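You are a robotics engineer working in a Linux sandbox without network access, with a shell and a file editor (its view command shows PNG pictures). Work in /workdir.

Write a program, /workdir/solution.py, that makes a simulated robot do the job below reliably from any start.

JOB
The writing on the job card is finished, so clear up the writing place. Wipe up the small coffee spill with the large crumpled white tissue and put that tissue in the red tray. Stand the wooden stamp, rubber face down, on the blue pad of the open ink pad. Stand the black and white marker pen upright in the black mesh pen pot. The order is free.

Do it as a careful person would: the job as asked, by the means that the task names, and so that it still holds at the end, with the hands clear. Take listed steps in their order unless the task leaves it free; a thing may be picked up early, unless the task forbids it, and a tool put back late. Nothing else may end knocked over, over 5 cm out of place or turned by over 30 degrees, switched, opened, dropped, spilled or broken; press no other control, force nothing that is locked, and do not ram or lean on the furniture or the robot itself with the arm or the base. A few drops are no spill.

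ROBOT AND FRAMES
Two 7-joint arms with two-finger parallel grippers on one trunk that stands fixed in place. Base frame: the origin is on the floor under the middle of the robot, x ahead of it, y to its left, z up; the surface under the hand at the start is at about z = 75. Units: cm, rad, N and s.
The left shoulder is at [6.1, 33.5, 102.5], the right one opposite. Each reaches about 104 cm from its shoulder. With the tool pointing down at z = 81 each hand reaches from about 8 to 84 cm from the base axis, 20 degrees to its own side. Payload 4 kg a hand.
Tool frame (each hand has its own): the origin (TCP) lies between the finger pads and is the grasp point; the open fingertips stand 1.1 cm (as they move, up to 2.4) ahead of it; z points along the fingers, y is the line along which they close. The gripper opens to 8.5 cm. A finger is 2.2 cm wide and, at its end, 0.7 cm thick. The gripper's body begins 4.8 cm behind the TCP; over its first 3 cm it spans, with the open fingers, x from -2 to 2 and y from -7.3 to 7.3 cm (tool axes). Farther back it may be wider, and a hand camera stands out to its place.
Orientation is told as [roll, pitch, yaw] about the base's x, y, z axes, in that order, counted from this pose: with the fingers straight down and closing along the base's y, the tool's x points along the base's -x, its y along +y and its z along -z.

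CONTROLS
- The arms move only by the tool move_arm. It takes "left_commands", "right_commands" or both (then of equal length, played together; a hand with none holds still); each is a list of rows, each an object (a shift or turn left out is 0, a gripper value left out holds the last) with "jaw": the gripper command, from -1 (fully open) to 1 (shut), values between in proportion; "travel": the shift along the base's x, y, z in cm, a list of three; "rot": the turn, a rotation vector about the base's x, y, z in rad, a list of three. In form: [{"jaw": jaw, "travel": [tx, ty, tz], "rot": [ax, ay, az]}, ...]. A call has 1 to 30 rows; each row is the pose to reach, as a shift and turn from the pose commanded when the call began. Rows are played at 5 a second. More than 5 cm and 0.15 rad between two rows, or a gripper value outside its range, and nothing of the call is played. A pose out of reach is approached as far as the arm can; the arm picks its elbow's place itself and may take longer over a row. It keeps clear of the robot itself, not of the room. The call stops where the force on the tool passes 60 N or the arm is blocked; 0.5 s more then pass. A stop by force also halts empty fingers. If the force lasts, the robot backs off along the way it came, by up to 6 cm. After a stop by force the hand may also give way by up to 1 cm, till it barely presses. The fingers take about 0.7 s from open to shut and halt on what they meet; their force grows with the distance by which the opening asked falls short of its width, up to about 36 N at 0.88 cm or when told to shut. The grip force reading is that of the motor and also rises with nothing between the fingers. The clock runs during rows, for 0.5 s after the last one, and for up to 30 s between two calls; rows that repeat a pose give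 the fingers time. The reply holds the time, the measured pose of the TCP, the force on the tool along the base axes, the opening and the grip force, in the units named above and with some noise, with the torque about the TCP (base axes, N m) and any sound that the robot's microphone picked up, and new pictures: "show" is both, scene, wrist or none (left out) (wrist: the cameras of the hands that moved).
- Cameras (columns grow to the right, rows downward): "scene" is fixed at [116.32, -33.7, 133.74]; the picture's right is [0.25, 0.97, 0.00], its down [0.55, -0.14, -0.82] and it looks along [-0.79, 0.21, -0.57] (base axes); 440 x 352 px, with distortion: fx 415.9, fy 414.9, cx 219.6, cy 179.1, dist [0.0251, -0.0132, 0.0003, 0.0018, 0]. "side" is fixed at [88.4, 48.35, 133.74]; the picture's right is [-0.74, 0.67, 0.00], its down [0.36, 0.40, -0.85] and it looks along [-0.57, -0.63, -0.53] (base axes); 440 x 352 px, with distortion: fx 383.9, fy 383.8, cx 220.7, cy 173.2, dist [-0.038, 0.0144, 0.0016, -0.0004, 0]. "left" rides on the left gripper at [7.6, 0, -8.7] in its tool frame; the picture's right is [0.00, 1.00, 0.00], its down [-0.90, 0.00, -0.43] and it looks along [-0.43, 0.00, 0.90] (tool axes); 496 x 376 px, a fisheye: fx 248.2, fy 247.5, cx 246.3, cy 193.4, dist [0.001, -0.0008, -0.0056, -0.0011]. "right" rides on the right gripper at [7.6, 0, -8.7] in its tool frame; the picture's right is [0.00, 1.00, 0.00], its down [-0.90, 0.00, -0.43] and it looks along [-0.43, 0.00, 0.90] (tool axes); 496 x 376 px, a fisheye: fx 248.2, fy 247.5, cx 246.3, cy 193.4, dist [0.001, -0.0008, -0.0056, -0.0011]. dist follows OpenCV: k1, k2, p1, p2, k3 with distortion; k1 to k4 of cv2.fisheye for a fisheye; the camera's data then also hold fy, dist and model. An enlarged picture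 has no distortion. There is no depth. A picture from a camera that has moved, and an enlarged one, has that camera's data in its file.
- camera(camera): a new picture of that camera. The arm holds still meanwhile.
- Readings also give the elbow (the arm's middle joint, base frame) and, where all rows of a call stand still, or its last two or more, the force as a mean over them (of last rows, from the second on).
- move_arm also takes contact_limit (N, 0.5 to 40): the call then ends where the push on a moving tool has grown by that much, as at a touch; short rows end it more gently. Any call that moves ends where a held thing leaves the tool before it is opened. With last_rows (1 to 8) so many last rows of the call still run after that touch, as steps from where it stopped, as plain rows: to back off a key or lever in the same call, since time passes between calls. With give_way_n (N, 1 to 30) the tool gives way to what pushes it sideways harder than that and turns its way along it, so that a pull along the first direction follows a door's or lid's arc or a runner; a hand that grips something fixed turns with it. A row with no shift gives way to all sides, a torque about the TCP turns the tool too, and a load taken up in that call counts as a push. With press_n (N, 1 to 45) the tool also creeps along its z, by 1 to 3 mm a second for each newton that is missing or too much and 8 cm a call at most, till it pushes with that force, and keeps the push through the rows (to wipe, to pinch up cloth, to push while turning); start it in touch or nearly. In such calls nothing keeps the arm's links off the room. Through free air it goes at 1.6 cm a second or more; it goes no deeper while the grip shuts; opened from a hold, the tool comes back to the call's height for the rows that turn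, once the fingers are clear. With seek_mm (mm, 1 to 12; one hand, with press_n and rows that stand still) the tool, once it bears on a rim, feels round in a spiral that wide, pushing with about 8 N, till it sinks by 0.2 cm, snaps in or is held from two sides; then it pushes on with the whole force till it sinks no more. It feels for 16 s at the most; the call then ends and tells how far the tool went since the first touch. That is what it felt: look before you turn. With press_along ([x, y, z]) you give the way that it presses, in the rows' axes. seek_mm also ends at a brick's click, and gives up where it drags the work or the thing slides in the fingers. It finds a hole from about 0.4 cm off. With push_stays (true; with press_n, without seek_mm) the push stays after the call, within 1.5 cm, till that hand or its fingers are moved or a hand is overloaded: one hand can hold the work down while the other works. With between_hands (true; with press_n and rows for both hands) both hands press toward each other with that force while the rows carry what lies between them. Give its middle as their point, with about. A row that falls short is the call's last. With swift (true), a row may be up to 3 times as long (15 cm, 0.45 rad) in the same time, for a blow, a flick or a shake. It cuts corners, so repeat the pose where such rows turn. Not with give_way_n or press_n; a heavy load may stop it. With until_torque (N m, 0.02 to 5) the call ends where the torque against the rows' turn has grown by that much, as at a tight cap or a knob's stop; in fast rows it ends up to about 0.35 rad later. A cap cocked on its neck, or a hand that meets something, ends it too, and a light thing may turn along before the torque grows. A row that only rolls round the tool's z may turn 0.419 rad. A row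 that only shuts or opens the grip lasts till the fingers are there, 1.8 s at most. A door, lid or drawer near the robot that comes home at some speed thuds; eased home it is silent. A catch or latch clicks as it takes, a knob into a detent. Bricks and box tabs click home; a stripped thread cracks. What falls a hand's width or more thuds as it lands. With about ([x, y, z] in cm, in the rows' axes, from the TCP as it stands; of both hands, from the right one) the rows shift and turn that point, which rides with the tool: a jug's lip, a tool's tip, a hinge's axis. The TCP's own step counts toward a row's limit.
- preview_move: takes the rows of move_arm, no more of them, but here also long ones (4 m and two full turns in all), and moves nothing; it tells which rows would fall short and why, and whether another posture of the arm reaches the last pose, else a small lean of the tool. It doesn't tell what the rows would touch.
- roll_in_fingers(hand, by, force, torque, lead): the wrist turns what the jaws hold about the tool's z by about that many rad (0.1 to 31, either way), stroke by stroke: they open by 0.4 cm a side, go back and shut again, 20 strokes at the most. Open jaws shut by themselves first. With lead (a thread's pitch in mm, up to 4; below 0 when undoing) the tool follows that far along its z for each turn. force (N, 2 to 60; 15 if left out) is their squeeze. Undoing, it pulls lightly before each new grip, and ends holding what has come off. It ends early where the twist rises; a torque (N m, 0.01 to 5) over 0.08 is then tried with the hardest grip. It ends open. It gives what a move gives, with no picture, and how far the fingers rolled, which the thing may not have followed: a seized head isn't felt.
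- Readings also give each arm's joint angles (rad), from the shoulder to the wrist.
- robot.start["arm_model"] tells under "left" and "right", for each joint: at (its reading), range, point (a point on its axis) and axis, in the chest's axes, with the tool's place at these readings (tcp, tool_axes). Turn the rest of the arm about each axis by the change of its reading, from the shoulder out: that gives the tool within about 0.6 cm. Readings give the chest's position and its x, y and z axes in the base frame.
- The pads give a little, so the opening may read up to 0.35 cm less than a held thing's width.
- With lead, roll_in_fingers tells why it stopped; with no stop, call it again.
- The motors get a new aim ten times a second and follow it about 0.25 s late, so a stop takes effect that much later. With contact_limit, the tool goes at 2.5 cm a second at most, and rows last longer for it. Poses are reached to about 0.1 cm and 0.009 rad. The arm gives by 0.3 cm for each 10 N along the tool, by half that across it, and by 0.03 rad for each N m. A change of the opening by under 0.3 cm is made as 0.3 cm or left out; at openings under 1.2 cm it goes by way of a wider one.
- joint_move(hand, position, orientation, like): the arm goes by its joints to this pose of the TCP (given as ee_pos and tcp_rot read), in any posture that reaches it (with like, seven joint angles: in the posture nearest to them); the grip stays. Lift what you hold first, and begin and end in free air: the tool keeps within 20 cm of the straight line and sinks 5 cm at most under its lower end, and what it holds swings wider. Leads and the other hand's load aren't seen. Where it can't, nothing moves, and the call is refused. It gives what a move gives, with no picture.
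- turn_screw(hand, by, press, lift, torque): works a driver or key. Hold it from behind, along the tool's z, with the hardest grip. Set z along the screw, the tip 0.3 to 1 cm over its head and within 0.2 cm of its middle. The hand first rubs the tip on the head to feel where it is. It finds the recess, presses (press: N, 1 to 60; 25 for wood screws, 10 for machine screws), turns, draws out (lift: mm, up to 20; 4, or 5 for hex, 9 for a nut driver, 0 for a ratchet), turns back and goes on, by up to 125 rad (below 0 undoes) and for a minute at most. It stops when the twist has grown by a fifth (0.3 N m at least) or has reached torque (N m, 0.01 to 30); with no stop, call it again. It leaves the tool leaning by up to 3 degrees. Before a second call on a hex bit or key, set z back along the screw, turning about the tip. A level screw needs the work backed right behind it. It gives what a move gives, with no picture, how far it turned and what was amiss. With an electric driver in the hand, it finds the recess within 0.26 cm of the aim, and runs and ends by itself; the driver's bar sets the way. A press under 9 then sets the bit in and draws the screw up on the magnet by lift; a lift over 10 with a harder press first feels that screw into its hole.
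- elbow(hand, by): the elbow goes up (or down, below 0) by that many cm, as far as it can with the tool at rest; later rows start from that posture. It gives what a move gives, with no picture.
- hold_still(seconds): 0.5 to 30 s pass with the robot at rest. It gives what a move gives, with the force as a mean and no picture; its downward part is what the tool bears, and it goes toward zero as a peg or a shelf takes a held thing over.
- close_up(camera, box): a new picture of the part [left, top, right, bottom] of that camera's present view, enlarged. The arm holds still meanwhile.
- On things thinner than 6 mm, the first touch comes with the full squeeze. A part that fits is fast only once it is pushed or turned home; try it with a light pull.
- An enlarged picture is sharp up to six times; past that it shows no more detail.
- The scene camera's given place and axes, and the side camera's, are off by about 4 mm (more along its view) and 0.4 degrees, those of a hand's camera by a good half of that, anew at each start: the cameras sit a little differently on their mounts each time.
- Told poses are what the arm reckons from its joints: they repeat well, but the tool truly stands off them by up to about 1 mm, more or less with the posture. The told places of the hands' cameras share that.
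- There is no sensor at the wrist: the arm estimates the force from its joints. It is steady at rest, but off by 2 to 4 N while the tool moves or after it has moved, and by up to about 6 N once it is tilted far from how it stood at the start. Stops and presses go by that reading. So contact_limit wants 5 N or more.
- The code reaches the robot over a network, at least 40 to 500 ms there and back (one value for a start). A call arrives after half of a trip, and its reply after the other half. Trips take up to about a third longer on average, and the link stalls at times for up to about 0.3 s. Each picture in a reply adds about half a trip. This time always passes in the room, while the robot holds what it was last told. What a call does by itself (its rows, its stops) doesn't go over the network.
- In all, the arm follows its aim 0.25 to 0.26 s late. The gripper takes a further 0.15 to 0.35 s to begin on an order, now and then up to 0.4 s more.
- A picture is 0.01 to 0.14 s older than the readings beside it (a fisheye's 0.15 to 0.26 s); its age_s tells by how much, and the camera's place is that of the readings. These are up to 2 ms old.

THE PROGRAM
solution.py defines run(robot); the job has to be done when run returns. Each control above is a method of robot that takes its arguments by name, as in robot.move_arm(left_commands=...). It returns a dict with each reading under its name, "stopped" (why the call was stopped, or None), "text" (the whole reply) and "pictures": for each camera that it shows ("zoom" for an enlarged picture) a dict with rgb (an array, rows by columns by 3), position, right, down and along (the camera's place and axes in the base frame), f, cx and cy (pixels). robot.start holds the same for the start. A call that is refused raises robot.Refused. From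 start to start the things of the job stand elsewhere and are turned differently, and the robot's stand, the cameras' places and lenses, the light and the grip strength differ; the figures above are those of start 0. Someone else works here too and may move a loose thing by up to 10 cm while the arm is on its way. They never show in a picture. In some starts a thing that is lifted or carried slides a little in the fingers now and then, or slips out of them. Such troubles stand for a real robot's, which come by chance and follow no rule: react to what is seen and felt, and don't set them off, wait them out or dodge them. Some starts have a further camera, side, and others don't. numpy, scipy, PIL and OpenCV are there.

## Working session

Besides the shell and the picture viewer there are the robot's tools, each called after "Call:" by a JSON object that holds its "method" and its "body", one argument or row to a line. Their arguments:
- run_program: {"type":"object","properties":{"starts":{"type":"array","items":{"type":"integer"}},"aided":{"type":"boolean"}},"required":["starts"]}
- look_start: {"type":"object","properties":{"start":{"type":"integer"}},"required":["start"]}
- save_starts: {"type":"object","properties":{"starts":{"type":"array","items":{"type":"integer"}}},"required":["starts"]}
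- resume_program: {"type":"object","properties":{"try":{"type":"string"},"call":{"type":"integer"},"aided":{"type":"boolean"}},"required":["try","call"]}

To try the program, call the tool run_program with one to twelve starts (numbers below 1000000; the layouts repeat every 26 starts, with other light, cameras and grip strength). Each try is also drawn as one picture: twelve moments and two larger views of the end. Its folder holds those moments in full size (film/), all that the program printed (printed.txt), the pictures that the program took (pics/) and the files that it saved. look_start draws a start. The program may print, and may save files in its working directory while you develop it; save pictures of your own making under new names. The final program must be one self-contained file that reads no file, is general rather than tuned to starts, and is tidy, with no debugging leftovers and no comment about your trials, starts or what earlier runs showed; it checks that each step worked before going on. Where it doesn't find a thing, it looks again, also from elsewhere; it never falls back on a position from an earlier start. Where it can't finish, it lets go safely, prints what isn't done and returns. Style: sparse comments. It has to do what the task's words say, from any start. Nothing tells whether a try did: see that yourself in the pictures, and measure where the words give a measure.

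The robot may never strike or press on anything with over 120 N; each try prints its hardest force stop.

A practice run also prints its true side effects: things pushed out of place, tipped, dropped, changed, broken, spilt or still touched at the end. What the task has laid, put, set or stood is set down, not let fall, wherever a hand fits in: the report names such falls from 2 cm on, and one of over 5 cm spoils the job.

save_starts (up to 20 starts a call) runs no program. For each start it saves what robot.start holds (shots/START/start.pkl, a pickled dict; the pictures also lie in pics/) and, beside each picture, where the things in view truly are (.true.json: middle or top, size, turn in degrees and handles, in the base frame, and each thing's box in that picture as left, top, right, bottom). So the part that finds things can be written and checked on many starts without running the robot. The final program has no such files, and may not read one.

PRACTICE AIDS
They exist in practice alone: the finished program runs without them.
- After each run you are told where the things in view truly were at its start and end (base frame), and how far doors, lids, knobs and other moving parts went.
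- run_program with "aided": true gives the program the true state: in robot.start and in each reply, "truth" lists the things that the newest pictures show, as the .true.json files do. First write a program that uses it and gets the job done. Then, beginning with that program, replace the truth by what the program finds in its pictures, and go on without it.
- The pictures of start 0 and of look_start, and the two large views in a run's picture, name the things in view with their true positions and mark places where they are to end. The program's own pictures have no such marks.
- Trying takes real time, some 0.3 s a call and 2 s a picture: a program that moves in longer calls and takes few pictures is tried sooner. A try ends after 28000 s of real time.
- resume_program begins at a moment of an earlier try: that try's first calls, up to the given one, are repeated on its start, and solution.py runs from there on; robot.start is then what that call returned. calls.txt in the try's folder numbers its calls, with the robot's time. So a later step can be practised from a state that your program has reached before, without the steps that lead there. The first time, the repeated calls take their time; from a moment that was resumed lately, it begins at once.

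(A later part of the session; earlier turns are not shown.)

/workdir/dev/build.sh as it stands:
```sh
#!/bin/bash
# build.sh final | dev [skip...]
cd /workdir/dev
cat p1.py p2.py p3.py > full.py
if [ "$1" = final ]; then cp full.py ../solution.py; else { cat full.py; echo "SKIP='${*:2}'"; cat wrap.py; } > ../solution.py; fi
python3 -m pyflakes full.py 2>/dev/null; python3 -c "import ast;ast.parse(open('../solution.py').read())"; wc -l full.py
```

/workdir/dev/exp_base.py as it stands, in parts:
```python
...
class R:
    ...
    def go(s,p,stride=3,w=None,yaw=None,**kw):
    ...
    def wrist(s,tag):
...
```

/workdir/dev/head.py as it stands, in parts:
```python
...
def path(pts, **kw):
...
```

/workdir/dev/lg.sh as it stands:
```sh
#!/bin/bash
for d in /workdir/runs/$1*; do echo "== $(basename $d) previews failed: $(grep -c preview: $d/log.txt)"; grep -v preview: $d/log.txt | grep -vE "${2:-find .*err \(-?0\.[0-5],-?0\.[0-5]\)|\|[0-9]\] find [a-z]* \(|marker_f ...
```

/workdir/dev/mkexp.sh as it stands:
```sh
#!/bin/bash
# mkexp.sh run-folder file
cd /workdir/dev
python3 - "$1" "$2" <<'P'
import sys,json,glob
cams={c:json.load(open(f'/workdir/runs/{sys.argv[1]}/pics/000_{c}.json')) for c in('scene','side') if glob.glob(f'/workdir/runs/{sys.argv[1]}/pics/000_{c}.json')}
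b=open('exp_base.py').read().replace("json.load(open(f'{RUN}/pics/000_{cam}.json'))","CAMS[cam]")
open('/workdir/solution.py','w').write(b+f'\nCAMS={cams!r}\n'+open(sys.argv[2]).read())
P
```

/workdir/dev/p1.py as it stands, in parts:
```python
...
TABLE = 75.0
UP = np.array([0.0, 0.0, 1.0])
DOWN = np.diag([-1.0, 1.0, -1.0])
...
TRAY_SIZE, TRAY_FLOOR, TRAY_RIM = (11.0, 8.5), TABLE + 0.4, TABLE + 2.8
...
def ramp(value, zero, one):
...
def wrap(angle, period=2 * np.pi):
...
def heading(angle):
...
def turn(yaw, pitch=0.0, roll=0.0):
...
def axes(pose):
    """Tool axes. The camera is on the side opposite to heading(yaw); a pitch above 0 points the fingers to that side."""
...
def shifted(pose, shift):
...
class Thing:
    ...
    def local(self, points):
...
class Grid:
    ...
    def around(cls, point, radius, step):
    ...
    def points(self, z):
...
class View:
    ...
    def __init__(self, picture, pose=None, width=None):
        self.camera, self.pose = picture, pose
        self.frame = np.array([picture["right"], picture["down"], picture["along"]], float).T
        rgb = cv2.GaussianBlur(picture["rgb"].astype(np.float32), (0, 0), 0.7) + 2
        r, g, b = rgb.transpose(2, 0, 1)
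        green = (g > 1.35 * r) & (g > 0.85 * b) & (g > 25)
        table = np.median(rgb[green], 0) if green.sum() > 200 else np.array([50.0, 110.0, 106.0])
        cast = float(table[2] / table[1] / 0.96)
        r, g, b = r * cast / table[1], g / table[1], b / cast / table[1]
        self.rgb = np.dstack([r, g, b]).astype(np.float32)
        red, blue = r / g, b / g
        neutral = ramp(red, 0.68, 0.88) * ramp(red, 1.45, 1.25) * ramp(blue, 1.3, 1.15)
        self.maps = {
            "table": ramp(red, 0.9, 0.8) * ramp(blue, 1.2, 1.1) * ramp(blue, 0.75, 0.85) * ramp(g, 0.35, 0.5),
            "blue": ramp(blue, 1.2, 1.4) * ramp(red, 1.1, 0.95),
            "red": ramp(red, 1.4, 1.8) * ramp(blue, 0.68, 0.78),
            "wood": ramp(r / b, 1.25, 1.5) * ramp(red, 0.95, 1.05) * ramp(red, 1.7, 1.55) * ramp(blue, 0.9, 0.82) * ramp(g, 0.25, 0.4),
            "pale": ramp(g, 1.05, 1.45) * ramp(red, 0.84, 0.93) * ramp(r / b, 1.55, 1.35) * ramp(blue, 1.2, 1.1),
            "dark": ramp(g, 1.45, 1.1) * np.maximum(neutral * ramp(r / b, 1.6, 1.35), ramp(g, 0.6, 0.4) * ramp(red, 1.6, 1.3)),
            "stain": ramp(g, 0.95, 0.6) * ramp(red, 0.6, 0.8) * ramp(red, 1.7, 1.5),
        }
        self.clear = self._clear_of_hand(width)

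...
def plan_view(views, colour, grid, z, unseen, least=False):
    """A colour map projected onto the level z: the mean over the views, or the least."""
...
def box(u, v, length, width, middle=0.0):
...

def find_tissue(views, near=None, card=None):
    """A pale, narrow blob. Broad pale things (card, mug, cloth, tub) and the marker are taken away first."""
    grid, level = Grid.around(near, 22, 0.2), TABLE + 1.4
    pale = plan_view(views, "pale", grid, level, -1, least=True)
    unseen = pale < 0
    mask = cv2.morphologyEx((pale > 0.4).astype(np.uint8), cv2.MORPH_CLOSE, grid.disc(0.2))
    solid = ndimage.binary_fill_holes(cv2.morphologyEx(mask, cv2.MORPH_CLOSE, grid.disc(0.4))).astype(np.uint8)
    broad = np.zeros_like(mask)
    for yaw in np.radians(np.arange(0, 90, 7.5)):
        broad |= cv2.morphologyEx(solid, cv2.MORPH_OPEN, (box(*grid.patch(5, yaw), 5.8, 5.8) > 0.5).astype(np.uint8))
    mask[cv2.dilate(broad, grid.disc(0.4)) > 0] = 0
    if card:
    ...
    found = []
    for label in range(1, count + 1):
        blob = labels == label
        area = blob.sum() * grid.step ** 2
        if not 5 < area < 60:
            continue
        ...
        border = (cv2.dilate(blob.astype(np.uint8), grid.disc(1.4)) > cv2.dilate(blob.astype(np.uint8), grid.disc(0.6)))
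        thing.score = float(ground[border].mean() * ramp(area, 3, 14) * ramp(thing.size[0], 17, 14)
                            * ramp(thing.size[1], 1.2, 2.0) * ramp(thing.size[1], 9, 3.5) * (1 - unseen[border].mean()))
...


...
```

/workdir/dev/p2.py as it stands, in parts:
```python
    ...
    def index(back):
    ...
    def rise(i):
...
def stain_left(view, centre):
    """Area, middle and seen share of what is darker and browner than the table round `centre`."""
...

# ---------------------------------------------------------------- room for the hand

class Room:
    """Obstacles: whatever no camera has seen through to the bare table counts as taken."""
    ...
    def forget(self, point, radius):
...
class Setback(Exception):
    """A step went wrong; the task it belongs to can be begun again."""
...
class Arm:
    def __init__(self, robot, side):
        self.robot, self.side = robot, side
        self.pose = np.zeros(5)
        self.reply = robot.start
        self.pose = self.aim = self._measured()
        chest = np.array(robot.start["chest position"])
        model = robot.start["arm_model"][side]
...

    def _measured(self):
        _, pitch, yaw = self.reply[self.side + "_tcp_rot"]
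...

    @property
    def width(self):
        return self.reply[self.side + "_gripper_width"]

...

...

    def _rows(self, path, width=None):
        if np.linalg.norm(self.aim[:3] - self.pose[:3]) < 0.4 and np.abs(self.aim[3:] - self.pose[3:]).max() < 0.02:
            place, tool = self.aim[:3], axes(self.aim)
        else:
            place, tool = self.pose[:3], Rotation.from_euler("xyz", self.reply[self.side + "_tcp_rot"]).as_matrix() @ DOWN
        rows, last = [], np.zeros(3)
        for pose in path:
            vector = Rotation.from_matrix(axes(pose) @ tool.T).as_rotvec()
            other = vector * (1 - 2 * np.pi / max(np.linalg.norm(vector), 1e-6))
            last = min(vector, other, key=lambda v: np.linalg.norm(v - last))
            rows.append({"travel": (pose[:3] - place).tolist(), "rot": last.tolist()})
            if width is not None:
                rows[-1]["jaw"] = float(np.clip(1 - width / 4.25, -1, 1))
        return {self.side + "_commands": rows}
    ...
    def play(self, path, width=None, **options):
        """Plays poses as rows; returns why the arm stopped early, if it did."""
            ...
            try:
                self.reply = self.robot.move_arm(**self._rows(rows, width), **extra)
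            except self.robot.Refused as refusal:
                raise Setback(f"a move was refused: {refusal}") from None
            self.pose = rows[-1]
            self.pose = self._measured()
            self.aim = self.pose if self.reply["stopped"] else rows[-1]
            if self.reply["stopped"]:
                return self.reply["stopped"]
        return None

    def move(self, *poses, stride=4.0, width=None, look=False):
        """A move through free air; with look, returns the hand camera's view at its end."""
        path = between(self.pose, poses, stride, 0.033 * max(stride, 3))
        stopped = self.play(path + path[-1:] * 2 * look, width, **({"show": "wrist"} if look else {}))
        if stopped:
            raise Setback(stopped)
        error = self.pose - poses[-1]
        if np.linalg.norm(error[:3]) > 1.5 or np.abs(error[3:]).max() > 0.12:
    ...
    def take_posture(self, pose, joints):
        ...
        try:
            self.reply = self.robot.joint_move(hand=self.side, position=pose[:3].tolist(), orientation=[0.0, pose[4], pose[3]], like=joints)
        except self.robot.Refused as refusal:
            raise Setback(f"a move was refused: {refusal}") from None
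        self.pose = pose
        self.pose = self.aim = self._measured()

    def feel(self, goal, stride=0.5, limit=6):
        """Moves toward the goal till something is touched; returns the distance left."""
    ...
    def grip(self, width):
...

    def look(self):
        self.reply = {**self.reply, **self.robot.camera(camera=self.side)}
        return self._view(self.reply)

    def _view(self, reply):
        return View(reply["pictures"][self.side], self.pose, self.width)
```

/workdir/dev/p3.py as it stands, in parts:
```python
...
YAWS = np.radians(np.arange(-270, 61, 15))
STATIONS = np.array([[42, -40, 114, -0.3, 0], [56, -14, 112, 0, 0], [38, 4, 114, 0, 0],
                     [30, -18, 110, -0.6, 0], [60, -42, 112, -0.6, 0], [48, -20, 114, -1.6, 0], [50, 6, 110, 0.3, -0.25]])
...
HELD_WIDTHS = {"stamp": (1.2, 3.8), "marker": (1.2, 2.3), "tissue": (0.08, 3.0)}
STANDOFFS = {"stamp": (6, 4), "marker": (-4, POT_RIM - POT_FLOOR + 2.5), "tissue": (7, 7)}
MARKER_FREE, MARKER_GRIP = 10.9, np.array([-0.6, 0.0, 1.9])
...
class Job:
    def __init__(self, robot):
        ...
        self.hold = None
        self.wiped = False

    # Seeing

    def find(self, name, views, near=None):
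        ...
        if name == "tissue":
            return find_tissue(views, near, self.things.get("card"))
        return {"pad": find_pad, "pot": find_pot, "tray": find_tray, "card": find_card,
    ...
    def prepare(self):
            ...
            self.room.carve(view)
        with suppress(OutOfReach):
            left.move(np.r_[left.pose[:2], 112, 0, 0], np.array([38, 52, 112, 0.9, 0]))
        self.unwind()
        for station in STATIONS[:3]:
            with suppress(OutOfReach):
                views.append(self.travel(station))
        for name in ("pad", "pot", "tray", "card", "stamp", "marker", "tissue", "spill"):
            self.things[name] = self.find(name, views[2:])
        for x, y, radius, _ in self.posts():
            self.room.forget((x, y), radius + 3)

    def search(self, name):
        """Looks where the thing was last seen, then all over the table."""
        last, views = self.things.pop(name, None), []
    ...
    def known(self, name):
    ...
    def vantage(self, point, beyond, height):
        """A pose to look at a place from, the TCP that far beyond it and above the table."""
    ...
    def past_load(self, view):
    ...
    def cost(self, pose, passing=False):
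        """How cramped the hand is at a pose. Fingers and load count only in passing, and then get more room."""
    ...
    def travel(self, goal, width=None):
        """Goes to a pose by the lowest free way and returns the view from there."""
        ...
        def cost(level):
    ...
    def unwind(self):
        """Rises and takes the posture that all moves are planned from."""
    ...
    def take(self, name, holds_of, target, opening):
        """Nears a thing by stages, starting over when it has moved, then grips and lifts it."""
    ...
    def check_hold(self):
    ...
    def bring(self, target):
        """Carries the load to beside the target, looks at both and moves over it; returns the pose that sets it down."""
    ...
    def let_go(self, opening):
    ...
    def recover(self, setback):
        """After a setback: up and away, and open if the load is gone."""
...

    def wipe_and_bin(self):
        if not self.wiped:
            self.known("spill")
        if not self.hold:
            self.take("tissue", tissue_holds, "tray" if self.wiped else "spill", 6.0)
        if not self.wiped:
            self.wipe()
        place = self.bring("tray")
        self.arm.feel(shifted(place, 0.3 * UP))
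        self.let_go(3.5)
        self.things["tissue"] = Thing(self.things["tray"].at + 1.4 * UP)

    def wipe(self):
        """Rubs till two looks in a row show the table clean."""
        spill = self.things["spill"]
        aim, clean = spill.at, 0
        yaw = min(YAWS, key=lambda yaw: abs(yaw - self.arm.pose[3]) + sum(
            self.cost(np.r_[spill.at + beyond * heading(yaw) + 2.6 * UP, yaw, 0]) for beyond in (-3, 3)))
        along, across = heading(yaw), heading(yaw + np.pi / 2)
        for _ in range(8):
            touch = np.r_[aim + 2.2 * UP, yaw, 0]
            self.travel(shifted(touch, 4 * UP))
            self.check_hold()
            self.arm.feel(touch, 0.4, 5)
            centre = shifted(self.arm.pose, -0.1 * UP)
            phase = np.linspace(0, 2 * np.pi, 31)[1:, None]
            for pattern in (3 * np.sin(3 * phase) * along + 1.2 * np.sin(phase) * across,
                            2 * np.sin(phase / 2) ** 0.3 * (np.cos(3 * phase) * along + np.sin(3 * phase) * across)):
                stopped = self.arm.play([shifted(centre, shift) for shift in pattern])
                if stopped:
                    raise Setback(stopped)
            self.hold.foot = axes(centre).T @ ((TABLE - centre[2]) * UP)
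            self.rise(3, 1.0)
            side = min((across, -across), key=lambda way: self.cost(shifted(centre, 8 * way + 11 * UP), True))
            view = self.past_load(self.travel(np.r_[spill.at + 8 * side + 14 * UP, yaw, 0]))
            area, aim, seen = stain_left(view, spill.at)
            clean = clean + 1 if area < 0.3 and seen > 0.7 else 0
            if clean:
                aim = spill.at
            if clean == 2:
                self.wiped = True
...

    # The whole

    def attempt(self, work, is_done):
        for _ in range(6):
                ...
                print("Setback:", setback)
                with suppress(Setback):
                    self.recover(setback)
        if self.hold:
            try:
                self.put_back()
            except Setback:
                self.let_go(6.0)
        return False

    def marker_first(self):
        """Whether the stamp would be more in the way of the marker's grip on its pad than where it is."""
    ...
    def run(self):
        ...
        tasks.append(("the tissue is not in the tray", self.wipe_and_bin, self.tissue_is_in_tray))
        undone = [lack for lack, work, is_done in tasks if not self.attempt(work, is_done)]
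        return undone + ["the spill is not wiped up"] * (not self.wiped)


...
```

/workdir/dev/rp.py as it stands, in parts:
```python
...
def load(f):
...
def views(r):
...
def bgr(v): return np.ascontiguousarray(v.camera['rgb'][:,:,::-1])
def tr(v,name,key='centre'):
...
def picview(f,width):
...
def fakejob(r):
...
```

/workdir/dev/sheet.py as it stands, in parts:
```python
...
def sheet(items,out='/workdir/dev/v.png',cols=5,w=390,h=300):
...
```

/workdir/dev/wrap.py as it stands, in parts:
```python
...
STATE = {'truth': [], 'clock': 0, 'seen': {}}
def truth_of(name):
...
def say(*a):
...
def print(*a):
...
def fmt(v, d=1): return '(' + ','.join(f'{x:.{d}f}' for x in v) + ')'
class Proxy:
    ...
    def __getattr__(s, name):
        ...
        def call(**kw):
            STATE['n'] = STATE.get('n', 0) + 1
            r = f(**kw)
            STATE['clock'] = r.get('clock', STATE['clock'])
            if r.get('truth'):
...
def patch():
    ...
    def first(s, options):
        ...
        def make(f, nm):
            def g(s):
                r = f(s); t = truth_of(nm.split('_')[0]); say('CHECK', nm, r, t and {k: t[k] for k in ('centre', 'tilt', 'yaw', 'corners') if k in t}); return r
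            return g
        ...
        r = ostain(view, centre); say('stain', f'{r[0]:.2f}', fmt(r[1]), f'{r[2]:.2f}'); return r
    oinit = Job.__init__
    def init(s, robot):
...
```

View /workdir/dev/v.png

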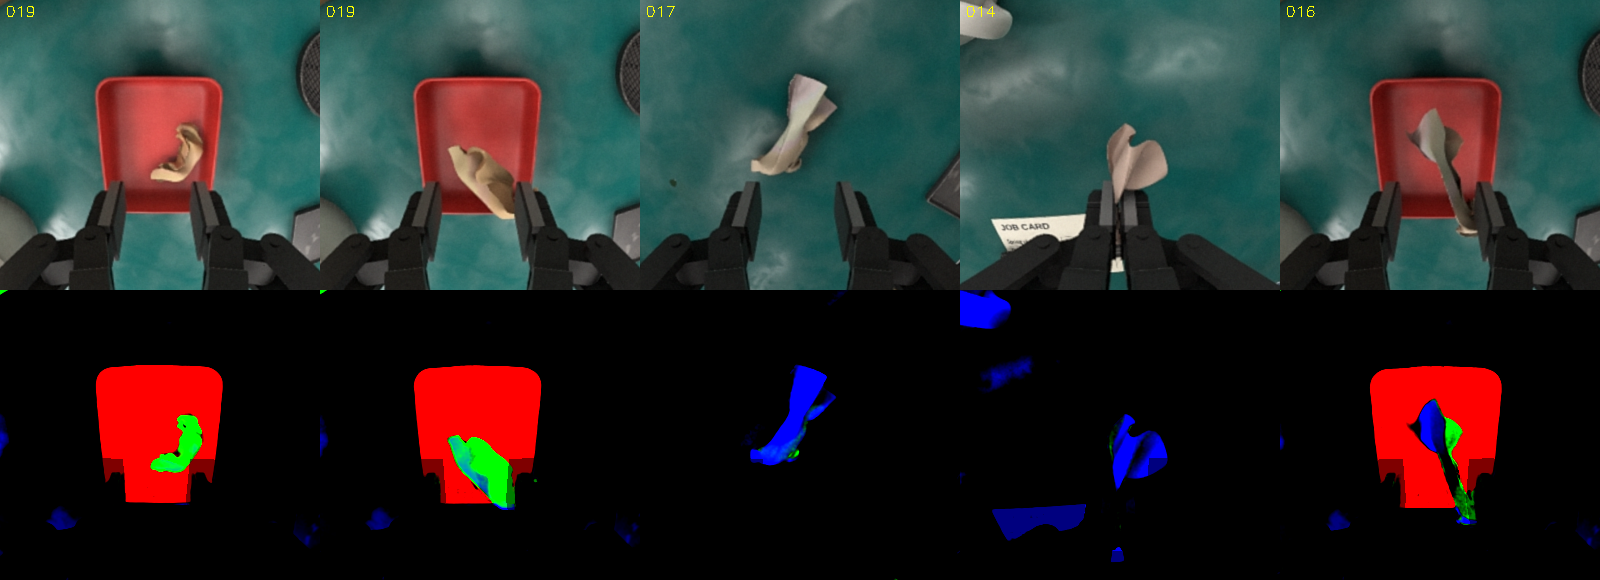

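```bash
cd /workdir/dev; python3 - <<'E'
import re
def sub(f,a,b,n=1):
    s=open(f).read(); assert s.count(a)>=1,(f,a); open(f,'w').write(s.replace(a,b) if n==0 else s.replace(a,b,n))
# colours
sub('p1.py','''            "dark": ramp(g, 1.45''','''            "soaked": ramp(g, 0.55, 0.75) * ramp(red, 0.9, 0.98) * ramp(red, 1.8, 1.55) * ramp(blue, 1.15, 1.05),
            "dark": ramp(g, 1.45''')
sub('p1.py','''def find_tissue(views, near=None, card=None):''','''def find_tissue(views, near=None, card=None, colour="pale"):''')
sub('p1.py','''pale = plan_view(views, "pale", grid, level, -1, least=True)''','''pale = plan_view(views, colour, grid, level, -1, least=True)''')
sub('p1.py','ramp(area, 3, 14)','ramp(area, 3, 14 if colour == "pale" else 8)')
sub('p2.py','''

# ---------------------------------------------------------------- room for the hand''','''

def tissue_in_tray(view, tray):
    """Whether the soaked tissue shows inside the tray's rim and hardly any of it beyond."""
    grid = Grid.around(tray.at, 9, 0.1)
    labels, _ = ndimage.label(plan_view([view], "soaked", grid, TRAY_RIM, 0) > 0.5)
    u, v, _ = np.moveaxis(tray.local(grid.points(TRAY_RIM)), -1, 0)
    inside, outside = (box(u, v, *np.add(TRAY_SIZE, more)) > 0.5 for more in (-1.0, 0.6))
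    areas = np.bincount(labels[inside], minlength=2)[1:] * grid.step ** 2
    tissue = np.isin(labels, 1 + np.flatnonzero(areas > 0.5))
    return areas.max() > 2.5 and (tissue & ~outside).sum() * grid.step ** 2 < 1.0


# ---------------------------------------------------------------- room for the hand''')
# arm bookkeeping
s=open('p2.py').read()
a=s.index('        self.pose = np.zeros(5)\n'); b=s.index('        chest = np.array')
s=s[:a]+'        self._note(robot.start, np.zeros(5), False)\n'+s[b:]
a=s.index('    def _measured(self):'); b=s.index('    @property\n    def width')
s=s[:a]+'''    def _note(self, reply, aim, played):
        """Takes in a reply. Rows count from the last aim if the arm got there, else from the reading."""
        roll, pitch, yaw = reply[self.side + "_tcp_rot"]
        self.reply = reply
        self.pose = np.r_[reply[self.side + "_ee_pos"], aim[3] + wrap(yaw - aim[3]), pitch]
        error = self.pose - aim
        there = played and np.linalg.norm(error[:3]) < 0.4 and np.abs([roll, *error[3:]]).max() < 0.015
        self.aim, self.tool = (aim, axes(aim)) if there else (self.pose, turn(yaw, pitch, roll) @ DOWN)

'''+s[b:]
a=s.index('        if np.linalg.norm(self.aim[:3] - self.pose[:3]) < 0.4'); b=s.index('        rows, last = [], np.zeros(3)')
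s=s[:a]+s[b:]
s=s.replace('axes(pose) @ tool.T).as_rotvec()','axes(pose) @ self.tool.T).as_rotvec()').replace('(pose[:3] - place).tolist()','(pose - self.aim)[:3].tolist()')
s=s.replace('''                self.reply = self.robot.move_arm(**self._rows(rows, width), **extra)''','''                reply = self.robot.move_arm(**self._rows(rows, width), **extra)''')
s=s.replace('''            self.pose = rows[-1]
            self.pose = self._measured()
            self.aim = self.pose if self.reply["stopped"] else rows[-1]
            if self.reply["stopped"]:
                return self.reply["stopped"]
''','''            self._note(reply, rows[-1], not reply["stopped"])
            if reply["stopped"]:
                return reply["stopped"]
''')
s=s.replace('''            self.reply = self.robot.joint_move(''','''            reply = self.robot.joint_move(''').replace('''        self.pose = pose
        self.pose = self.aim = self._measured()
''','''        self._note(reply, pose, False)
''')
a=s.index('\n    def look(self):'); b=s.index('\n    def _view(self')
s=s[:a]+s[b:]
s=s.replace('''    def _rows(self, path, width=None):
        rows, last = [], np.zeros(3)
        for pose in path:
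''','''    def _rows(self, path, width=None):
        rows, last = [], np.zeros(3)
        for pose in path:
''')
open('p2.py','w').write(s)
# job
sub('p3.py','"tissue": (7, 7)}','"tissue": (3.5, 11)}')
sub('p3.py','''        self.wiped = False

''','''        self.soaked = self.wiped = False

''')
sub('p3.py','''find_tissue(views, near, self.things.get("card"))''','''find_tissue(views, near, self.things.get("card"), "soaked" if self.soaked else "pale")''')
sub('p3.py','''        with suppress(OutOfReach):
            left.move(np.r_[left.pose[:2], 112, 0, 0], np.array([38, 52, 112, 0.9, 0]))
        self.unwind()
        for station in STATIONS[:3]:
            with suppress(OutOfReach):
''','''        with suppress(Setback):
            left.move(np.r_[left.pose[:2], 112, 0, 0], np.array([38, 52, 112, 0.9, 0]))
        with suppress(Setback):
            self.unwind()
        for station in STATIONS[:3]:
            with suppress(Setback):
''')
sub('p3.py','self.find(name, views[2:])','self.find(name, views[-3:])')
sub('p3.py','''            self.room.forget((x, y), radius + 3)
''','''            self.room.forget((x, y), radius + 3)
        if self.things["tray"]:
            self.room.forget(self.things["tray"].at, 7.5)
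''')
s=open('p3.py').read()
a=s.index('    def wipe_and_bin(self):'); b=s.index('    # The whole')
s=s[:a]+'''    def wipe_and_bin(self):
        if not self.wiped:
            self.known("spill")
        if not self.hold:
            self.take("tissue", tissue_holds, "tray" if self.wiped else "spill", 6.0)
        if not self.wiped:
            self.wipe()
        place = self.bring("tray")
        self.arm.feel(shifted(place, 0.3 * UP))
        self.check_hold()
        self.arm.grip(4.0)
        self.hold = None
        self.things["tissue"] = Thing(self.things["tray"].at + 1.4 * UP)
        self.shed(np.r_[place[:2], TRAY_FLOOR + 2.85, place[3:]])

    def wipe(self):
        """Strokes till the table looks clean. Sideways strokes keep the tissue's ends from winding round a finger."""
        spill = self.things["spill"]
        yaw = min(YAWS, key=lambda yaw: abs(yaw - self.arm.pose[3]) + sum(
            self.cost(np.r_[spill.at + beyond * heading(yaw) + 2.9 * UP, yaw, 0]) for beyond in (-3, 3)))
        along, across = heading(yaw), heading(yaw + np.pi / 2)
        strokes = np.sin(np.linspace(0, 6 * np.pi, 31)[1:, None]) * across
        aim = spill.at
        for count in range(7):
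            centre = np.r_[aim + max(2.9 - 0.05 * count, 2.7) * UP, yaw, 0]
            self.travel(shifted(centre, 3 * UP))
            self.check_hold()
            self.soaked = True
            for lane, sweep in ((0, 1.8), (-1.2, 2.5), (1.2, 2.5)):
                start = shifted(centre, lane * along)
                self.arm.move(shifted(self.arm.pose, 1.2 * UP), shifted(start, 1.2 * UP), start, stride=1.3)
                self.arm.must_play([shifted(start, sweep * stroke) for stroke in strokes])
            self.hold.foot = axes(centre).T @ ((TABLE - centre[2]) * UP)
            self.rise(3, 1.5)
            side = min((across, -across), key=lambda way: self.cost(shifted(centre, 8 * way + 11 * UP), True))
            view = self.past_load(self.travel(np.r_[spill.at + 8 * side + 14 * UP, yaw, 0]))
            area, aim, seen = stain_left(view, spill.at)
            if area < 0.3 * (count + 1) and seen > 0.7:
                self.wiped = True
                return
        raise Setback("the spill does not come off")

    def shed(self, floor):
        """Draws the open hand off the tissue. If that clings to a finger, stirs it off on the tray's floor."""
        tray, over = self.things["tray"], shifted(floor, 5.3 * UP)
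        away = min(((abs(bearing) + 2 * up, shifted(over, 7 * heading(floor[3] + bearing) + up * UP))
                    for bearing in (0, -0.7, 0.7, -1.4, 1.4) for up in (0, 4)), key=lambda way: way[0] + self.cost(way[1], True))[1]
        phases = np.linspace(0, 4 * np.pi, 17)[1:]
        stir = [shifted(floor, turn(tray.yaw) @ (2.5 * np.sin(phase), 0.7 * np.sin(2 * phase), 0)) for phase in phases]
        for _ in range(4):
            if tissue_in_tray(self.arm.move(over, away, stride=1.5, look=True), tray):
                return
            self.arm.move(shifted(away, 2 * UP), shifted(over, 2 * UP), stride=2.0)
            self.arm.feel(floor)
            self.arm.must_play(stir, 2 + 1.5 * np.cos(phases))
        self.arm.move(over, stride=1.5)

    def tissue_is_in_tray(self):
        view = self.travel(self.vantage(self.known("tray").at, 3, 16))
        view.maps["red"] = np.maximum(view.maps["red"], 0.5 * view.maps["soaked"])
        tray = self.things["tray"] = self.find("tray", [view], self.things["tray"].at) or self.things["tray"]
        if tissue_in_tray(view, tray):
            return True
        self.things["tissue"] = self.find("tissue", [view], tray.at)
        return False

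'''+s[b:]
a=s.index('    def attempt(self'); b=s.index('    def marker_first')
s=s[:a]+'''    def attempt(self, work, is_done, done=False):
        """Works till the check passes. What counts as done already is only checked first."""
        for _ in range(6):
            try:
                if not done:
                    work()
                done = False
                if is_done():
                    return True
            except Setback as setback:
                print("Setback:", setback)
                with suppress(Setback):
                    self.recover(setback)
        for release in (self.put_back, lambda: self.let_go(6.0)):
            with suppress(Setback):
                if self.hold:
                    release()
        return False

'''+s[b:]
s=s.replace('''        undone = [lack for lack, work, is_done in tasks if not self.attempt(work, is_done)]
        return undone + ["the spill is not wiped up"] * (not self.wiped)
''','''        done = [self.attempt(work, is_done) for _, work, is_done in tasks]
        done[:2] = [was and self.attempt(work, is_done, was) for was, (_, work, is_done) in zip(done, tasks[:2])]
        with suppress(Setback):
            self.arm.move(np.r_[self.arm.pose[:2], max(self.arm.pose[2], TABLE + 22), self.arm.pose[3:]])
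        return [task[0] for task, was in zip(tasks, done) if not was] + ["the spill is not wiped up"] * (not self.wiped)
''')
open('p3.py','w').write(s)
s=open('p2.py').read()
s=s.replace('''        for pose in path:
            vector =''','''        for pose, opening in zip(path, np.broadcast_to(width, len(path))):
            vector =''').replace('''            if width is not None:
                rows[-1]["jaw"] = float(np.clip(1 - width / 4.25, -1, 1))''','''            if opening is not None:
                rows[-1]["jaw"] = float(np.clip(1 - opening / 4.25, -1, 1))''')
s=s.replace('''    def move(self, *poses''','''    def must_play(self, path, width=None, **options):
        stopped = self.play(path, width, **options)
        if stopped:
            raise Setback(stopped)

    def move(self, *poses''')
s=s.replace('''        stopped = self.play(path + path[-1:] * 2 * look, width, **({"show": "wrist"} if look else {}))
        if stopped:
            raise Setback(stopped)
''','''        self.must_play(path + path[-1:] * 2 * look, width, **({"show": "wrist"} if look else {}))
''')
open('p2.py','w').write(s)
sub('wrap.py','''            r = f(**kw)
''','''            if STATE['clock'] > 420 or (STATE.get('t0') and STATE['clock'] - STATE['t0'] > 170): raise RuntimeError('dev time limit')
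            if STATE.get('job') and STATE['job'].soaked: STATE.setdefault('t0', STATE['clock'])
            r = f(**kw)
''')
sub('wrap.py','''    oinit = Job.__init__''','''    global tissue_in_tray
    otray = tissue_in_tray
    def tissue_in_tray(view, tray):
        r = otray(view, tray); t = truth_of('tissue'); say('in tray?', r, t and (t['centre'], 'local', fmt(tray.local(t['centre'])), 'top', t['top_z'])); return r
    oinit = Job.__init__''')
sub('wrap.py',"for k in ('centre', 'tilt', 'yaw', 'corners')","for k in ('centre', 'tilt', 'yaw')")
E
./build.sh dev; python3 - <<'E'
import sys; sys.path.insert(0,'/workdir/dev')
from rp import *
T=Thing(np.array([59.7,-41.5,75.4]),np.radians(77))
for r,k in (('019',-1),('019',-2),('016',-1),('014',10)):
    f=sorted(glob.glob(f'/workdir/runs/{r}_start3/pics/*_right.png'))[k]; v=picview(f,4); print(r,tissue_in_tray(v,T),find_tissue([v],T.at,None,'soaked'))
f=sorted(glob.glob(f'/workdir/runs/017_start3/pics/*_right.png'))[-1]; v=picview(f,4); print(find_tissue([v],np.array([60,-18,76]),None,'soaked'))
E
```

```text
1154 full.py
019 True Thing(at=array([ 58.00747499, -40.06617317,  76.4       ]), yaw=0.8964581966196419, score=0.7678075596978381, size=(np.float64(5.092404908330469), np.float64(2.594614851685952)), lying='')
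019 True Thing(at=array([ 59.66779225, -38.22661493,  76.4       ]), yaw=1.8709415780388075, score=0.5934523154534719, size=(np.float64(7.723169938133838), np.float64(3.2488178846867672)), lying='')
016 False Thing(at=array([ 59.420175  , -41.90116909,  76.4       ]), yaw=1.7688664395329838, score=0.9275405737290928, size=(np.float64(4.529131045997108), np.float64(2.9308575261230376)), lying='')
014 False None
Thing(at=array([ 60.92636301, -19.02989492,  76.4       ]), yaw=1.6338304997359347, score=0.8194874796247534, size=(np.float64(7.569536277079463), np.float64(3.031472873069365)), lying='')
```

```bash
cd /workdir/dev; python3 - <<'E'
s=open('p3.py').read()
s=s.replace('''                    work()
                done = False
                if is_done():
                    return True
''','''                    work()
                    done = True
                if is_done():
                    return True
                done = False
''')
open('p3.py','w').write(s)
E
./build.sh dev
```

```text
1155 full.py
```

Call:
{"method": "run_program", "body": {
  "starts": [9],
  "aided": true
}}

```text
start 9: the program ran to its end; ended at 278 s after 185 calls; force stops 0; side effects: used tissue is still touched; picture: runs/020_start9/film.png
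truly, at the start (base frame, cm): large crumpled tissue middle [60.1, 3.2, 76.3], its own corners [[65.7, 2.7, 77.1], [62.2, 1.9, 75.4], [55.2, 4.5, 75.0], [54.9, 4.6, 77.1]], 29% lying open; reject tray top [78.9, -21.9, 75.4], turned 179.0 degrees; rubber stamp middle [63.1, 12.5, 78.9], turned 119.0 degrees; ink pad top [40.8, -11.7, 76.4], turned -17.0 degrees; marker pen middle [50.0, 11.0, 75.9], turned 90.0 degrees; pen pot top [50.2, -44.2, 75.4], turned -84.0 degrees; job card middle [50.0, 11.0, 75.0], turned -94.0 degrees; ink pad middle [41.9, -8.3, 75.8], turned -17.0 degrees; pen pot middle [50.2, -44.2, 79.9], turned -84.0 degrees; flask cup middle [79.0, 25.0, 98.2], turned 90.0 degrees; mug middle [74.0, 11.0, 79.7], turned -130.0 degrees; vacuum flask middle [79.0, 25.0, 87.6], turned 90.0 degrees
truly, at the end (base frame, cm): large crumpled tissue middle [41.8, -39.8, 108.5], its own corners [[37.2, -40.3, 109.2], [39.7, -36.7, 108.2], [44.2, -39.9, 107.3], [45.4, -39.7, 107.6]], 16% lying open; reject tray top [78.9, -21.9, 75.4], turned 179.0 degrees; rubber stamp middle [40.9, -11.5, 80.3], turned 162.0 degrees; ink pad top [40.8, -11.7, 76.4], turned -17.0 degrees; marker pen middle [50.1, -44.1, 82.1], turned -96.0 degrees; pen pot top [50.2, -44.2, 75.4], turned -84.0 degrees; pen pot middle [50.2, -44.2, 79.9], turned -84.0 degrees; packing carton right flap middle [67.3, -56.3, 86.3], turned to 5.0 degrees (shut -90.0, open 60.0); packing carton back flap middle [57.5, -70.5, 86.8], turned to 4.0 degrees (shut -90.0, open 60.0); clear clip base middle [64.0, 55.1, 75.6], turned 78.0 degrees; clear clip base middle [64.2, 46.0, 75.6], turned -3.0 degrees
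truly, parts that move: packing carton right flap turns from -90 (shut) to 60 (open) degrees: 5 at the start, 5 to 5 on the way, 5 at the end; packing carton back flap turns from -90 (shut) to 60 (open) degrees: 4 at the start, 4 to 4 on the way, 4 at the end; packing carton front flap turns from -90 (shut) to 60 (open) degrees: 6 at the start, 6 to 6 on the way, 6 at the end
Setback: no pose for the next step is in reach
Setback: no pose for the next step is in reach
Setback: no pose for the next step is in reach
Setback: no pose for the next step is in reach
Setback: no pose for the next step is in reach
Setback: no pose for the next step is in reach
CRASH
```

```bash
/workdir/dev/lg.sh 020
```

```text
== 020_start9 previews failed: 96
[39|15] held stamp w 3.16 foot (40.7,-18.2,80.3) tilt 1 T [40.9, -17.8, 84.3] tilt 2 foot [80.3, 88.3]
[51|21] CHECK stamp_is_on_pad True {'centre': [40.9, -11.5, 80.3], 'tilt': 0, 'yaw': 162.0}
[72|30] held marker w 1.68 foot (50.1,-40.4,87.4) tilt 2 T [50.3, -40.5, 93.8] tilt 90 foot [87.0, 100.5]
[89|36] CHECK marker_is_in_pot True {'centre': [50.1, -44.1, 82.1], 'tilt': 90, 'yaw': -96.0}
[138|52] stain 4.47 (68.5,-8.4,75.0) 1.00
[171|61] stain 1.44 (68.4,-8.5,75.0) 1.00
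[204|70] stain 0.00 (68.2,-10.1,75.0) 1.00
[209|72] held tissue w 0.2 foot (75.6,-22.4,86.4) tilt 14 T [75.2, -22.7, 87.7] tilt None foot None
[209|72] find tray (80.9,-21.9,75.4) y88 s0.38   err (2.0,-0.0) 90d
[209|88] PRINT Setback: no pose for the next step is in reach
[228|107] PRINT Setback: no pose for the next step is in reach
[238|126] PRINT Setback: no pose for the next step is in reach
[249|145] PRINT Setback: no pose for the next step is in reach
[259|164] PRINT Setback: no pose for the next step is in reach
[270|183] PRINT Setback: no pose for the next step is in reach
[278|186] Traceback (most recent call last):
  File "solution.py", line 1114, in attempt
    work()
    ~~~~^^
  File "solution.py", line 1048, in wipe_and_bin
    place = self.bring("tray")
  File "solution.py", line 959, in bring
    planned = self.first_in_reach(self.places(self.hold, self.known(target)))
  File "solution.py", line 1222, in first
    o = ofirst(s, options); c = min((x for x in options if x[1] is o), key=lambda x: x[0])
  File "solution.py", line 887, in first_in_reach
    raise OutOfReach("no pose for the next step is in reach")
<run_path>.OutOfReach: no pose for the next step is in reach

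During handling of the above exception, another exception occurred:

Traceback (most recent call last):
  File "solution.py", line 1263, in run
    _run(Proxy(robot))
    ~~~~^^^^^^^^^^^^^^
  File "solution.py", line 1154, in run
    undone = Job(robot).run()
  File "solution.py", line 1146, in run
    done = [self.attempt(work, is_done) for _, work, is_done in tasks]
            ~~~~~~~~~~~~^^^^^^^^^^^^^^^
```

```bash
cd /workdir/dev; grep -E "plan|find tray" ../runs/020_start9/log.txt | head; grep preview ../runs/020_start9/log.txt | head -3;  python3 - <<'E'
from rp import *
V=views('20_9')
sheet([(v.n,bgr(v)) for v in V if v.n in (5,52,61,70,72)]+[('f',cv2.imread(sorted(glob.glob('/workdir/runs/020_start9/film/*'))[8]))],cols=3,w=496,h=376)
E
grep -E "^(4[0-9]|5[0-3]|7[0-2]) " ../runs/020_start9/moves.txt | awk '{print $1,$2,$3,$4,$5,$6,$7,$8,$9,"F",$20,$21,$22}'
```

```text
[15|6] find tray (79.1,-22.4,75.4) y-2 s0.69   
[15|7] plan 7.5 (63,12,81)(-135,14) (41,-12,83)(-83,14)
[34|14] plan 0.3 (41,-12,83)(-90,14)
[51|22] plan 4.5 (50,6,78)(-90,45) (50,-43,87)(-90,-45)
[65|29] plan 0.9 (50,-43,87)(-90,-45)
[89|37] plan 1.1 (60,3,78)(-186,0) (68,-10,78)(-180,0)
[204|71] plan 4.4 (78,-22,78)(-182,14)
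[209|72] find tray (80.9,-21.9,75.4) y88 s0.38   err (2.0,-0.0) 90d
    planned = self.first_in_reach(self.places(self.hold, self.known(target)))
[209|73]   preview: row 3: joint 4 at its end (1 is at the shoulder); short by 3
[209|74]   preview: row 2: joint 4 at its end (1 is at the shoulder); short by 1
[209|75]   preview: row 3: joint 4 at its end (1 is at the shoulder); short by 1
40 97.1 1 [60.48, 3.13, 82.57] [-0.003, 0.002, 2.929] F [0.2, -1.1, -1.2]
41 99.8 9 [60.48, 3.16, 78.06] [-0.003, 0.002, 2.929] F [-1.1, -0.4, 0.8]
42 102.5 5 [60.48, 3.17, 78.09] [-0.003, 0.002, 2.929] F [-1.0, -0.3, 0.9]
43 104.0 3 [60.48, 3.17, 81.13] [-0.003, 0.003, 2.929] F [0.5, 0.0, -0.2]
44 107.9 15 [68.17, -10.13, 80.92] [-0.005, 0.002, 2.095] F [-0.7, -0.9, -0.9]
45 110.0 5 [68.11, -10.11, 77.82] [-0.005, 0.002, 2.096] F [-0.4, 0.8, 0.9]
46 117.1 30 [68.16, -10.09, 77.9] [-0.005, 0.002, 2.095] F [-1.1, 1.0, -1.1]
47 118.6 3 [68.75, -11.13, 77.91] [-0.007, 0.002, 2.096] F [-0.1, 1.0, 0.6]
48 125.5 30 [68.71, -11.08, 77.87] [-0.007, 0.002, 2.096] F [0.4, 1.5, 0.5]
49 127.3 4 [67.54, -9.05, 77.97] [-0.007, 0.002, 2.096] F [-1.3, 0.5, -0.3]
50 134.2 30 [67.54, -9.03, 77.92] [-0.007, 0.002, 2.096] F [1.0, 1.1, -0.1]
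51 135.5 2 [67.52, -9.08, 80.87] [-0.005, 0.002, 2.094] F [0.2, -0.1, 0.6]
52 138.1 8 [61.2, -14.09, 89.04] [-0.005, 0.002, 2.094] F [0.7, -0.9, -1.3]
53 140.9 8 [68.53, -8.43, 80.83] [-0.005, 0.002, 2.094] F [-0.7, 0.7, -1.1]
70 204.2 9 [61.2, -14.05, 88.95] [-0.005, 0.002, 2.094] F [0.3, 0.8, -1.6]
72 208.9 15 [74.91, -22.33, 89.1] [-0.007, 0.251, 3.112] F [-0.4, 0.3, 1.2]
```

View /workdir/dev/v.png

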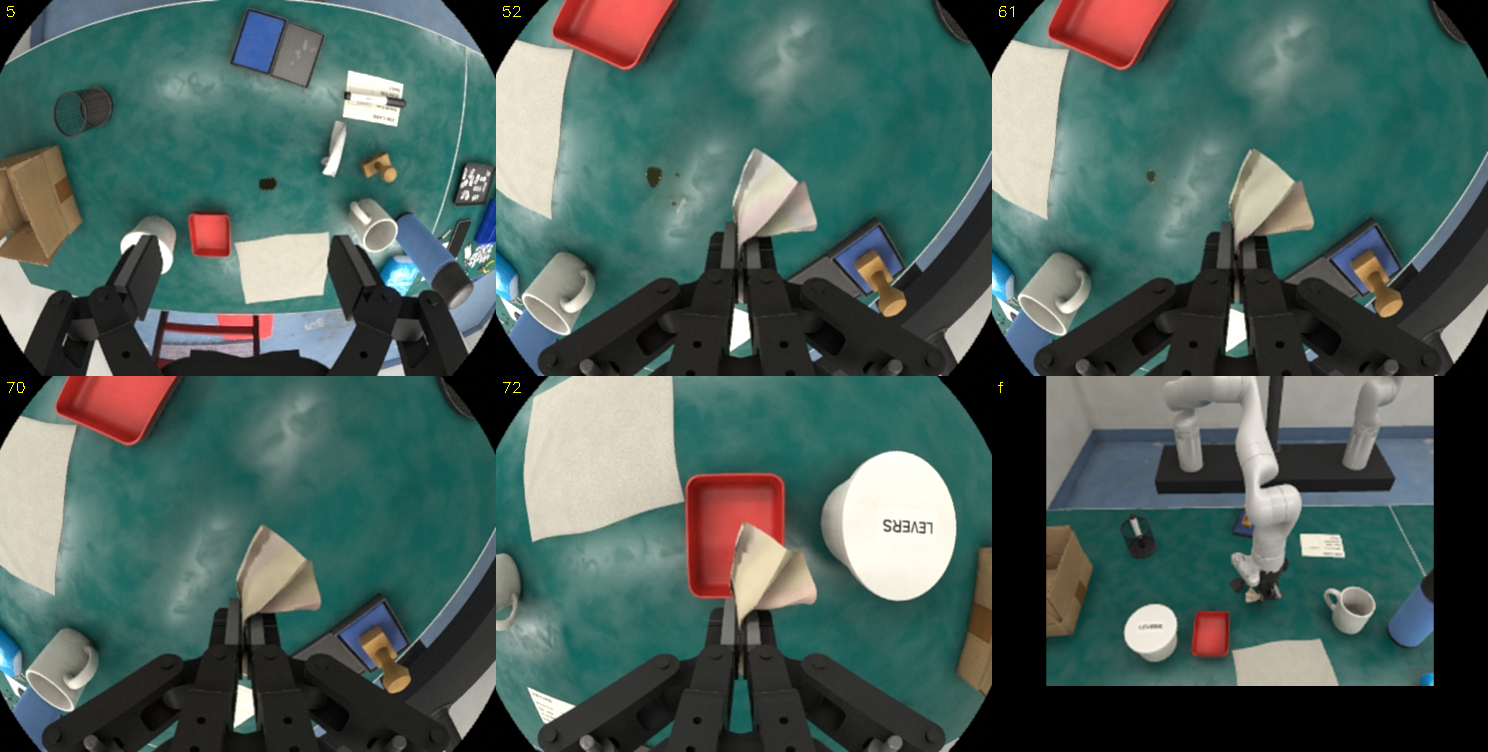

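```bash
cd /workdir/dev; python3 - <<'E'
from rp import *
j=fakejob('20_9'); a=j.arm
def stretch(pose):
    return np.linalg.norm(pose[:3]-a.hand_length*axes(pose)[:,2]-a.shoulder)/a.span
print('span',a.span,a.hand_length)
for z in (78.4,89.4): print(z,[round(stretch(np.array([80.9,-21.9,z,-np.pi,p])),3) for p in (0,.25,.5)])
T=[]
for s in range(26):
    for f in glob.glob(f'/workdir/shots/{s}/pics/*.true.json'):
        L=json.load(open(f)); L=L if isinstance(L,list) else L.get('things',L.get('truth'))
        t=[t for t in L if t['name']=='red reject tray']
        if t:
            c=t[0]['centre']; T.append('%d:(%.0f,%.0f)y%.0f s%.2f'%(s,c[0],c[1],t[0]['yaw']%180,stretch(np.array([c[0],c[1],78.4,0,0])))); break
print(*T,sep='  ')
V=views('20_9')
for v in V:
    t=tr(v,'large crumpled tissue')
    if t and v.n in (44,52,61,70): print(v.n,((np.array(t['own_corners'])-v.pose[:3])@axes(v.pose)).round(1).tolist())
E
cat > e3.py <<'E'
def run(robot):
    a=R(robot)
    a.go([60.48,3.0,78.7],1.5)
    a.grip(0,tag='shut')
    a.go(a.p+3*UP,1.5)
    S=np.array([68.1,-9.9,0]); yaw=2.094
    a.go(S+82*UP,3,yaw=yaw); a.wrist('held')
    al,ac=heading(yaw),heading(yaw+np.pi/2)
    ph=np.linspace(0,2*np.pi,31)[1:,None]
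    for k,z in enumerate((78.0,77.9)):
        a.go(S+z*UP,1.0)
        pat=2.2*np.sin(3*ph)*ac
        a.play(list(S+z*UP+pat),tag='rub')
        a.play([S+80*UP,S+83*UP-3*ac,S+86*UP-6*ac,S+86*UP-6*ac]); a.wrist('rub%d'%k)
        if k==0: a.go(S+81*UP,3)
    T=S+np.array([-8,-8,0])
    a.go(T+81*UP,4)
    a.go(T+78.1*UP,1.5)
    a.grip(4,tag='open')
    a.go(a.p+6*UP,1.2)
    a.wrist('risen')
E
./mkexp.sh 014_start3 e3.py
```

```text
span 73.53579999221824 30.95004038769578
78.4 [np.float64(1.039), np.float64(0.936), np.float64(0.837)]
89.4 [np.float64(1.063), np.float64(0.96), np.float64(0.858)]
0:(64,-39)y0 s0.80  1:(63,-48)y174 s0.80  2:(48,-42)y176 s0.60  3:(60,-42)y77 s0.75  4:(58,-28)y94 s0.73  5:(53,-24)y99 s0.66  6:(54,-37)y31 s0.67  7:(64,-34)y1 s0.80  8:(41,-19)y34 s0.52  10:(55,-34)y79 s0.68  11:(54,-48)y106 s0.70  12:(67,-27)y21 s0.84  13:(60,-30)y174 s0.74  14:(60,-29)y145 s0.74  15:(61,-30)y131 s0.77  16:(63,-21)y5 s0.81  17:(46,-30)y137 s0.55  18:(57,-28)y69 s0.71  19:(58,-30)y44 s0.72  20:(62,-32)y96 s0.77  21:(49,-4)y174 s0.72  22:(59,-44)y85 s0.75  23:(58,-39)y2 s0.71  24:(52,-47)y49 s0.67  25:(48,-16)y109 s0.63
44 [[5.0, 0.4, 0.8], [1.4, 2.7, 1.3], [-5.3, -0.3, 3.3], [-5.7, -0.7, 0.7]]
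52 [[5.0, 0.5, 0.8], [1.2, 2.8, 1.4], [-2.7, 0.3, 2.5], [-4.8, 0.6, 2.0]]
61 [[5.0, 0.5, 0.8], [1.2, 2.7, 1.5], [-2.5, 0.1, 2.2], [-4.2, 0.3, 2.3]]
70 [[5.1, 0.7, 0.8], [1.1, 2.7, 1.5], [-2.6, 0.4, 2.4], [-3.9, 0.6, 2.2]]
```

Call:
{"method": "resume_program", "body": {
  "try": "014_start3",
  "call": 10,
  "aided": true
}}

```text
start 3: the program ran to its end; ended at 73 s after 19 calls; force stops 0; side effects: used tissue is still touched; picture: runs/021_start3/film.png
truly, at the start (base frame, cm): large crumpled tissue middle [60.1, 3.1, 76.3], its own corners [[65.7, 2.7, 77.1], [62.2, 1.9, 75.4], [55.2, 4.5, 75.0], [54.9, 4.5, 77.1]], 29% lying open; reject tray top [59.7, -41.5, 75.4], turned 77.0 degrees; rubber stamp middle [38.2, -8.0, 78.9], turned -43.0 degrees; ink pad top [36.2, -25.0, 76.4], turned -88.0 degrees; marker pen middle [50.0, 11.0, 75.9], turned 90.0 degrees; pen pot top [43.2, -44.5, 75.4], turned -154.0 degrees; job card middle [50.0, 11.0, 75.0], turned -94.0 degrees; pen pot middle [43.2, -44.5, 79.9], turned -154.0 degrees; packing carton right flap middle [67.3, -56.4, 86.3], turned to 5.0 degrees (shut -90.0, open 60.0); red reject tray middle [59.7, -41.5, 76.4], turned 77.0 degrees; packing carton back flap middle [57.5, -70.6, 86.8], turned to 4.0 degrees (shut -90.0, open 60.0); mug middle [74.0, 11.0, 79.7], turned -130.0 degrees; ink pad middle [39.8, -24.9, 75.8], turned -88.0 degrees; flask cup middle [79.0, 25.0, 98.2], turned 90.0 degrees; vacuum flask middle [79.0, 25.0, 87.6], turned 90.0 degrees; white tub lid middle [80.0, -35.0, 82.9], turned 90.0 degrees
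truly, at the end (base frame, cm): large crumpled tissue middle [58.2, -18.0, 79.1], its own corners [[60.8, -19.3, 75.5], [58.1, -18.6, 76.5], [56.4, -16.8, 80.7], [57.2, -17.4, 82.7]], 10% lying open; reject tray top [59.7, -41.5, 75.4], turned 77.0 degrees; rubber stamp middle [38.2, -8.0, 78.9], turned -43.0 degrees; ink pad top [36.2, -25.0, 76.4], turned -88.0 degrees; marker pen middle [50.0, 11.0, 75.9], turned 90.0 degrees; pen pot top [43.2, -44.5, 75.4], turned -154.0 degrees; ink pad middle [39.8, -24.9, 75.8], turned -88.0 degrees; red reject tray middle [59.7, -41.5, 76.4], turned 77.0 degrees; white tub lid middle [80.0, -35.0, 82.9], turned 90.0 degrees; white parts tub middle [80.0, -35.0, 79.0], turned 90.0 degrees; job card middle [50.0, 11.0, 75.0], turned -94.0 degrees; pen pot middle [43.2, -44.5, 79.9], turned -154.0 degrees; mug middle [74.0, 11.0, 79.7], turned -130.0 degrees; wiping cloth middle [91.8, -4.8, 75.1], its own corners [[104.3, -14.6, 75.1], [101.8, 7.0, 75.1], [80.0, 4.6, 75.1], [82.4, -17.0, 75.1]], 100% lying open; packing carton right flap middle [67.3, -56.4, 86.3], turned to 5.0 degrees (shut -90.0, open 60.0); clear clip base middle [64.0, 55.1, 75.6], turned 78.0 degrees
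truly, parts that move: packing carton right flap turns from -90 (shut) to 60 (open) degrees: 5 at the start, 5 to 5 on the way, 5 at the end; packing carton back flap turns from -90 (shut) to 60 (open) degrees: 4 at the start, 4 to 4 on the way, 4 at the end
```

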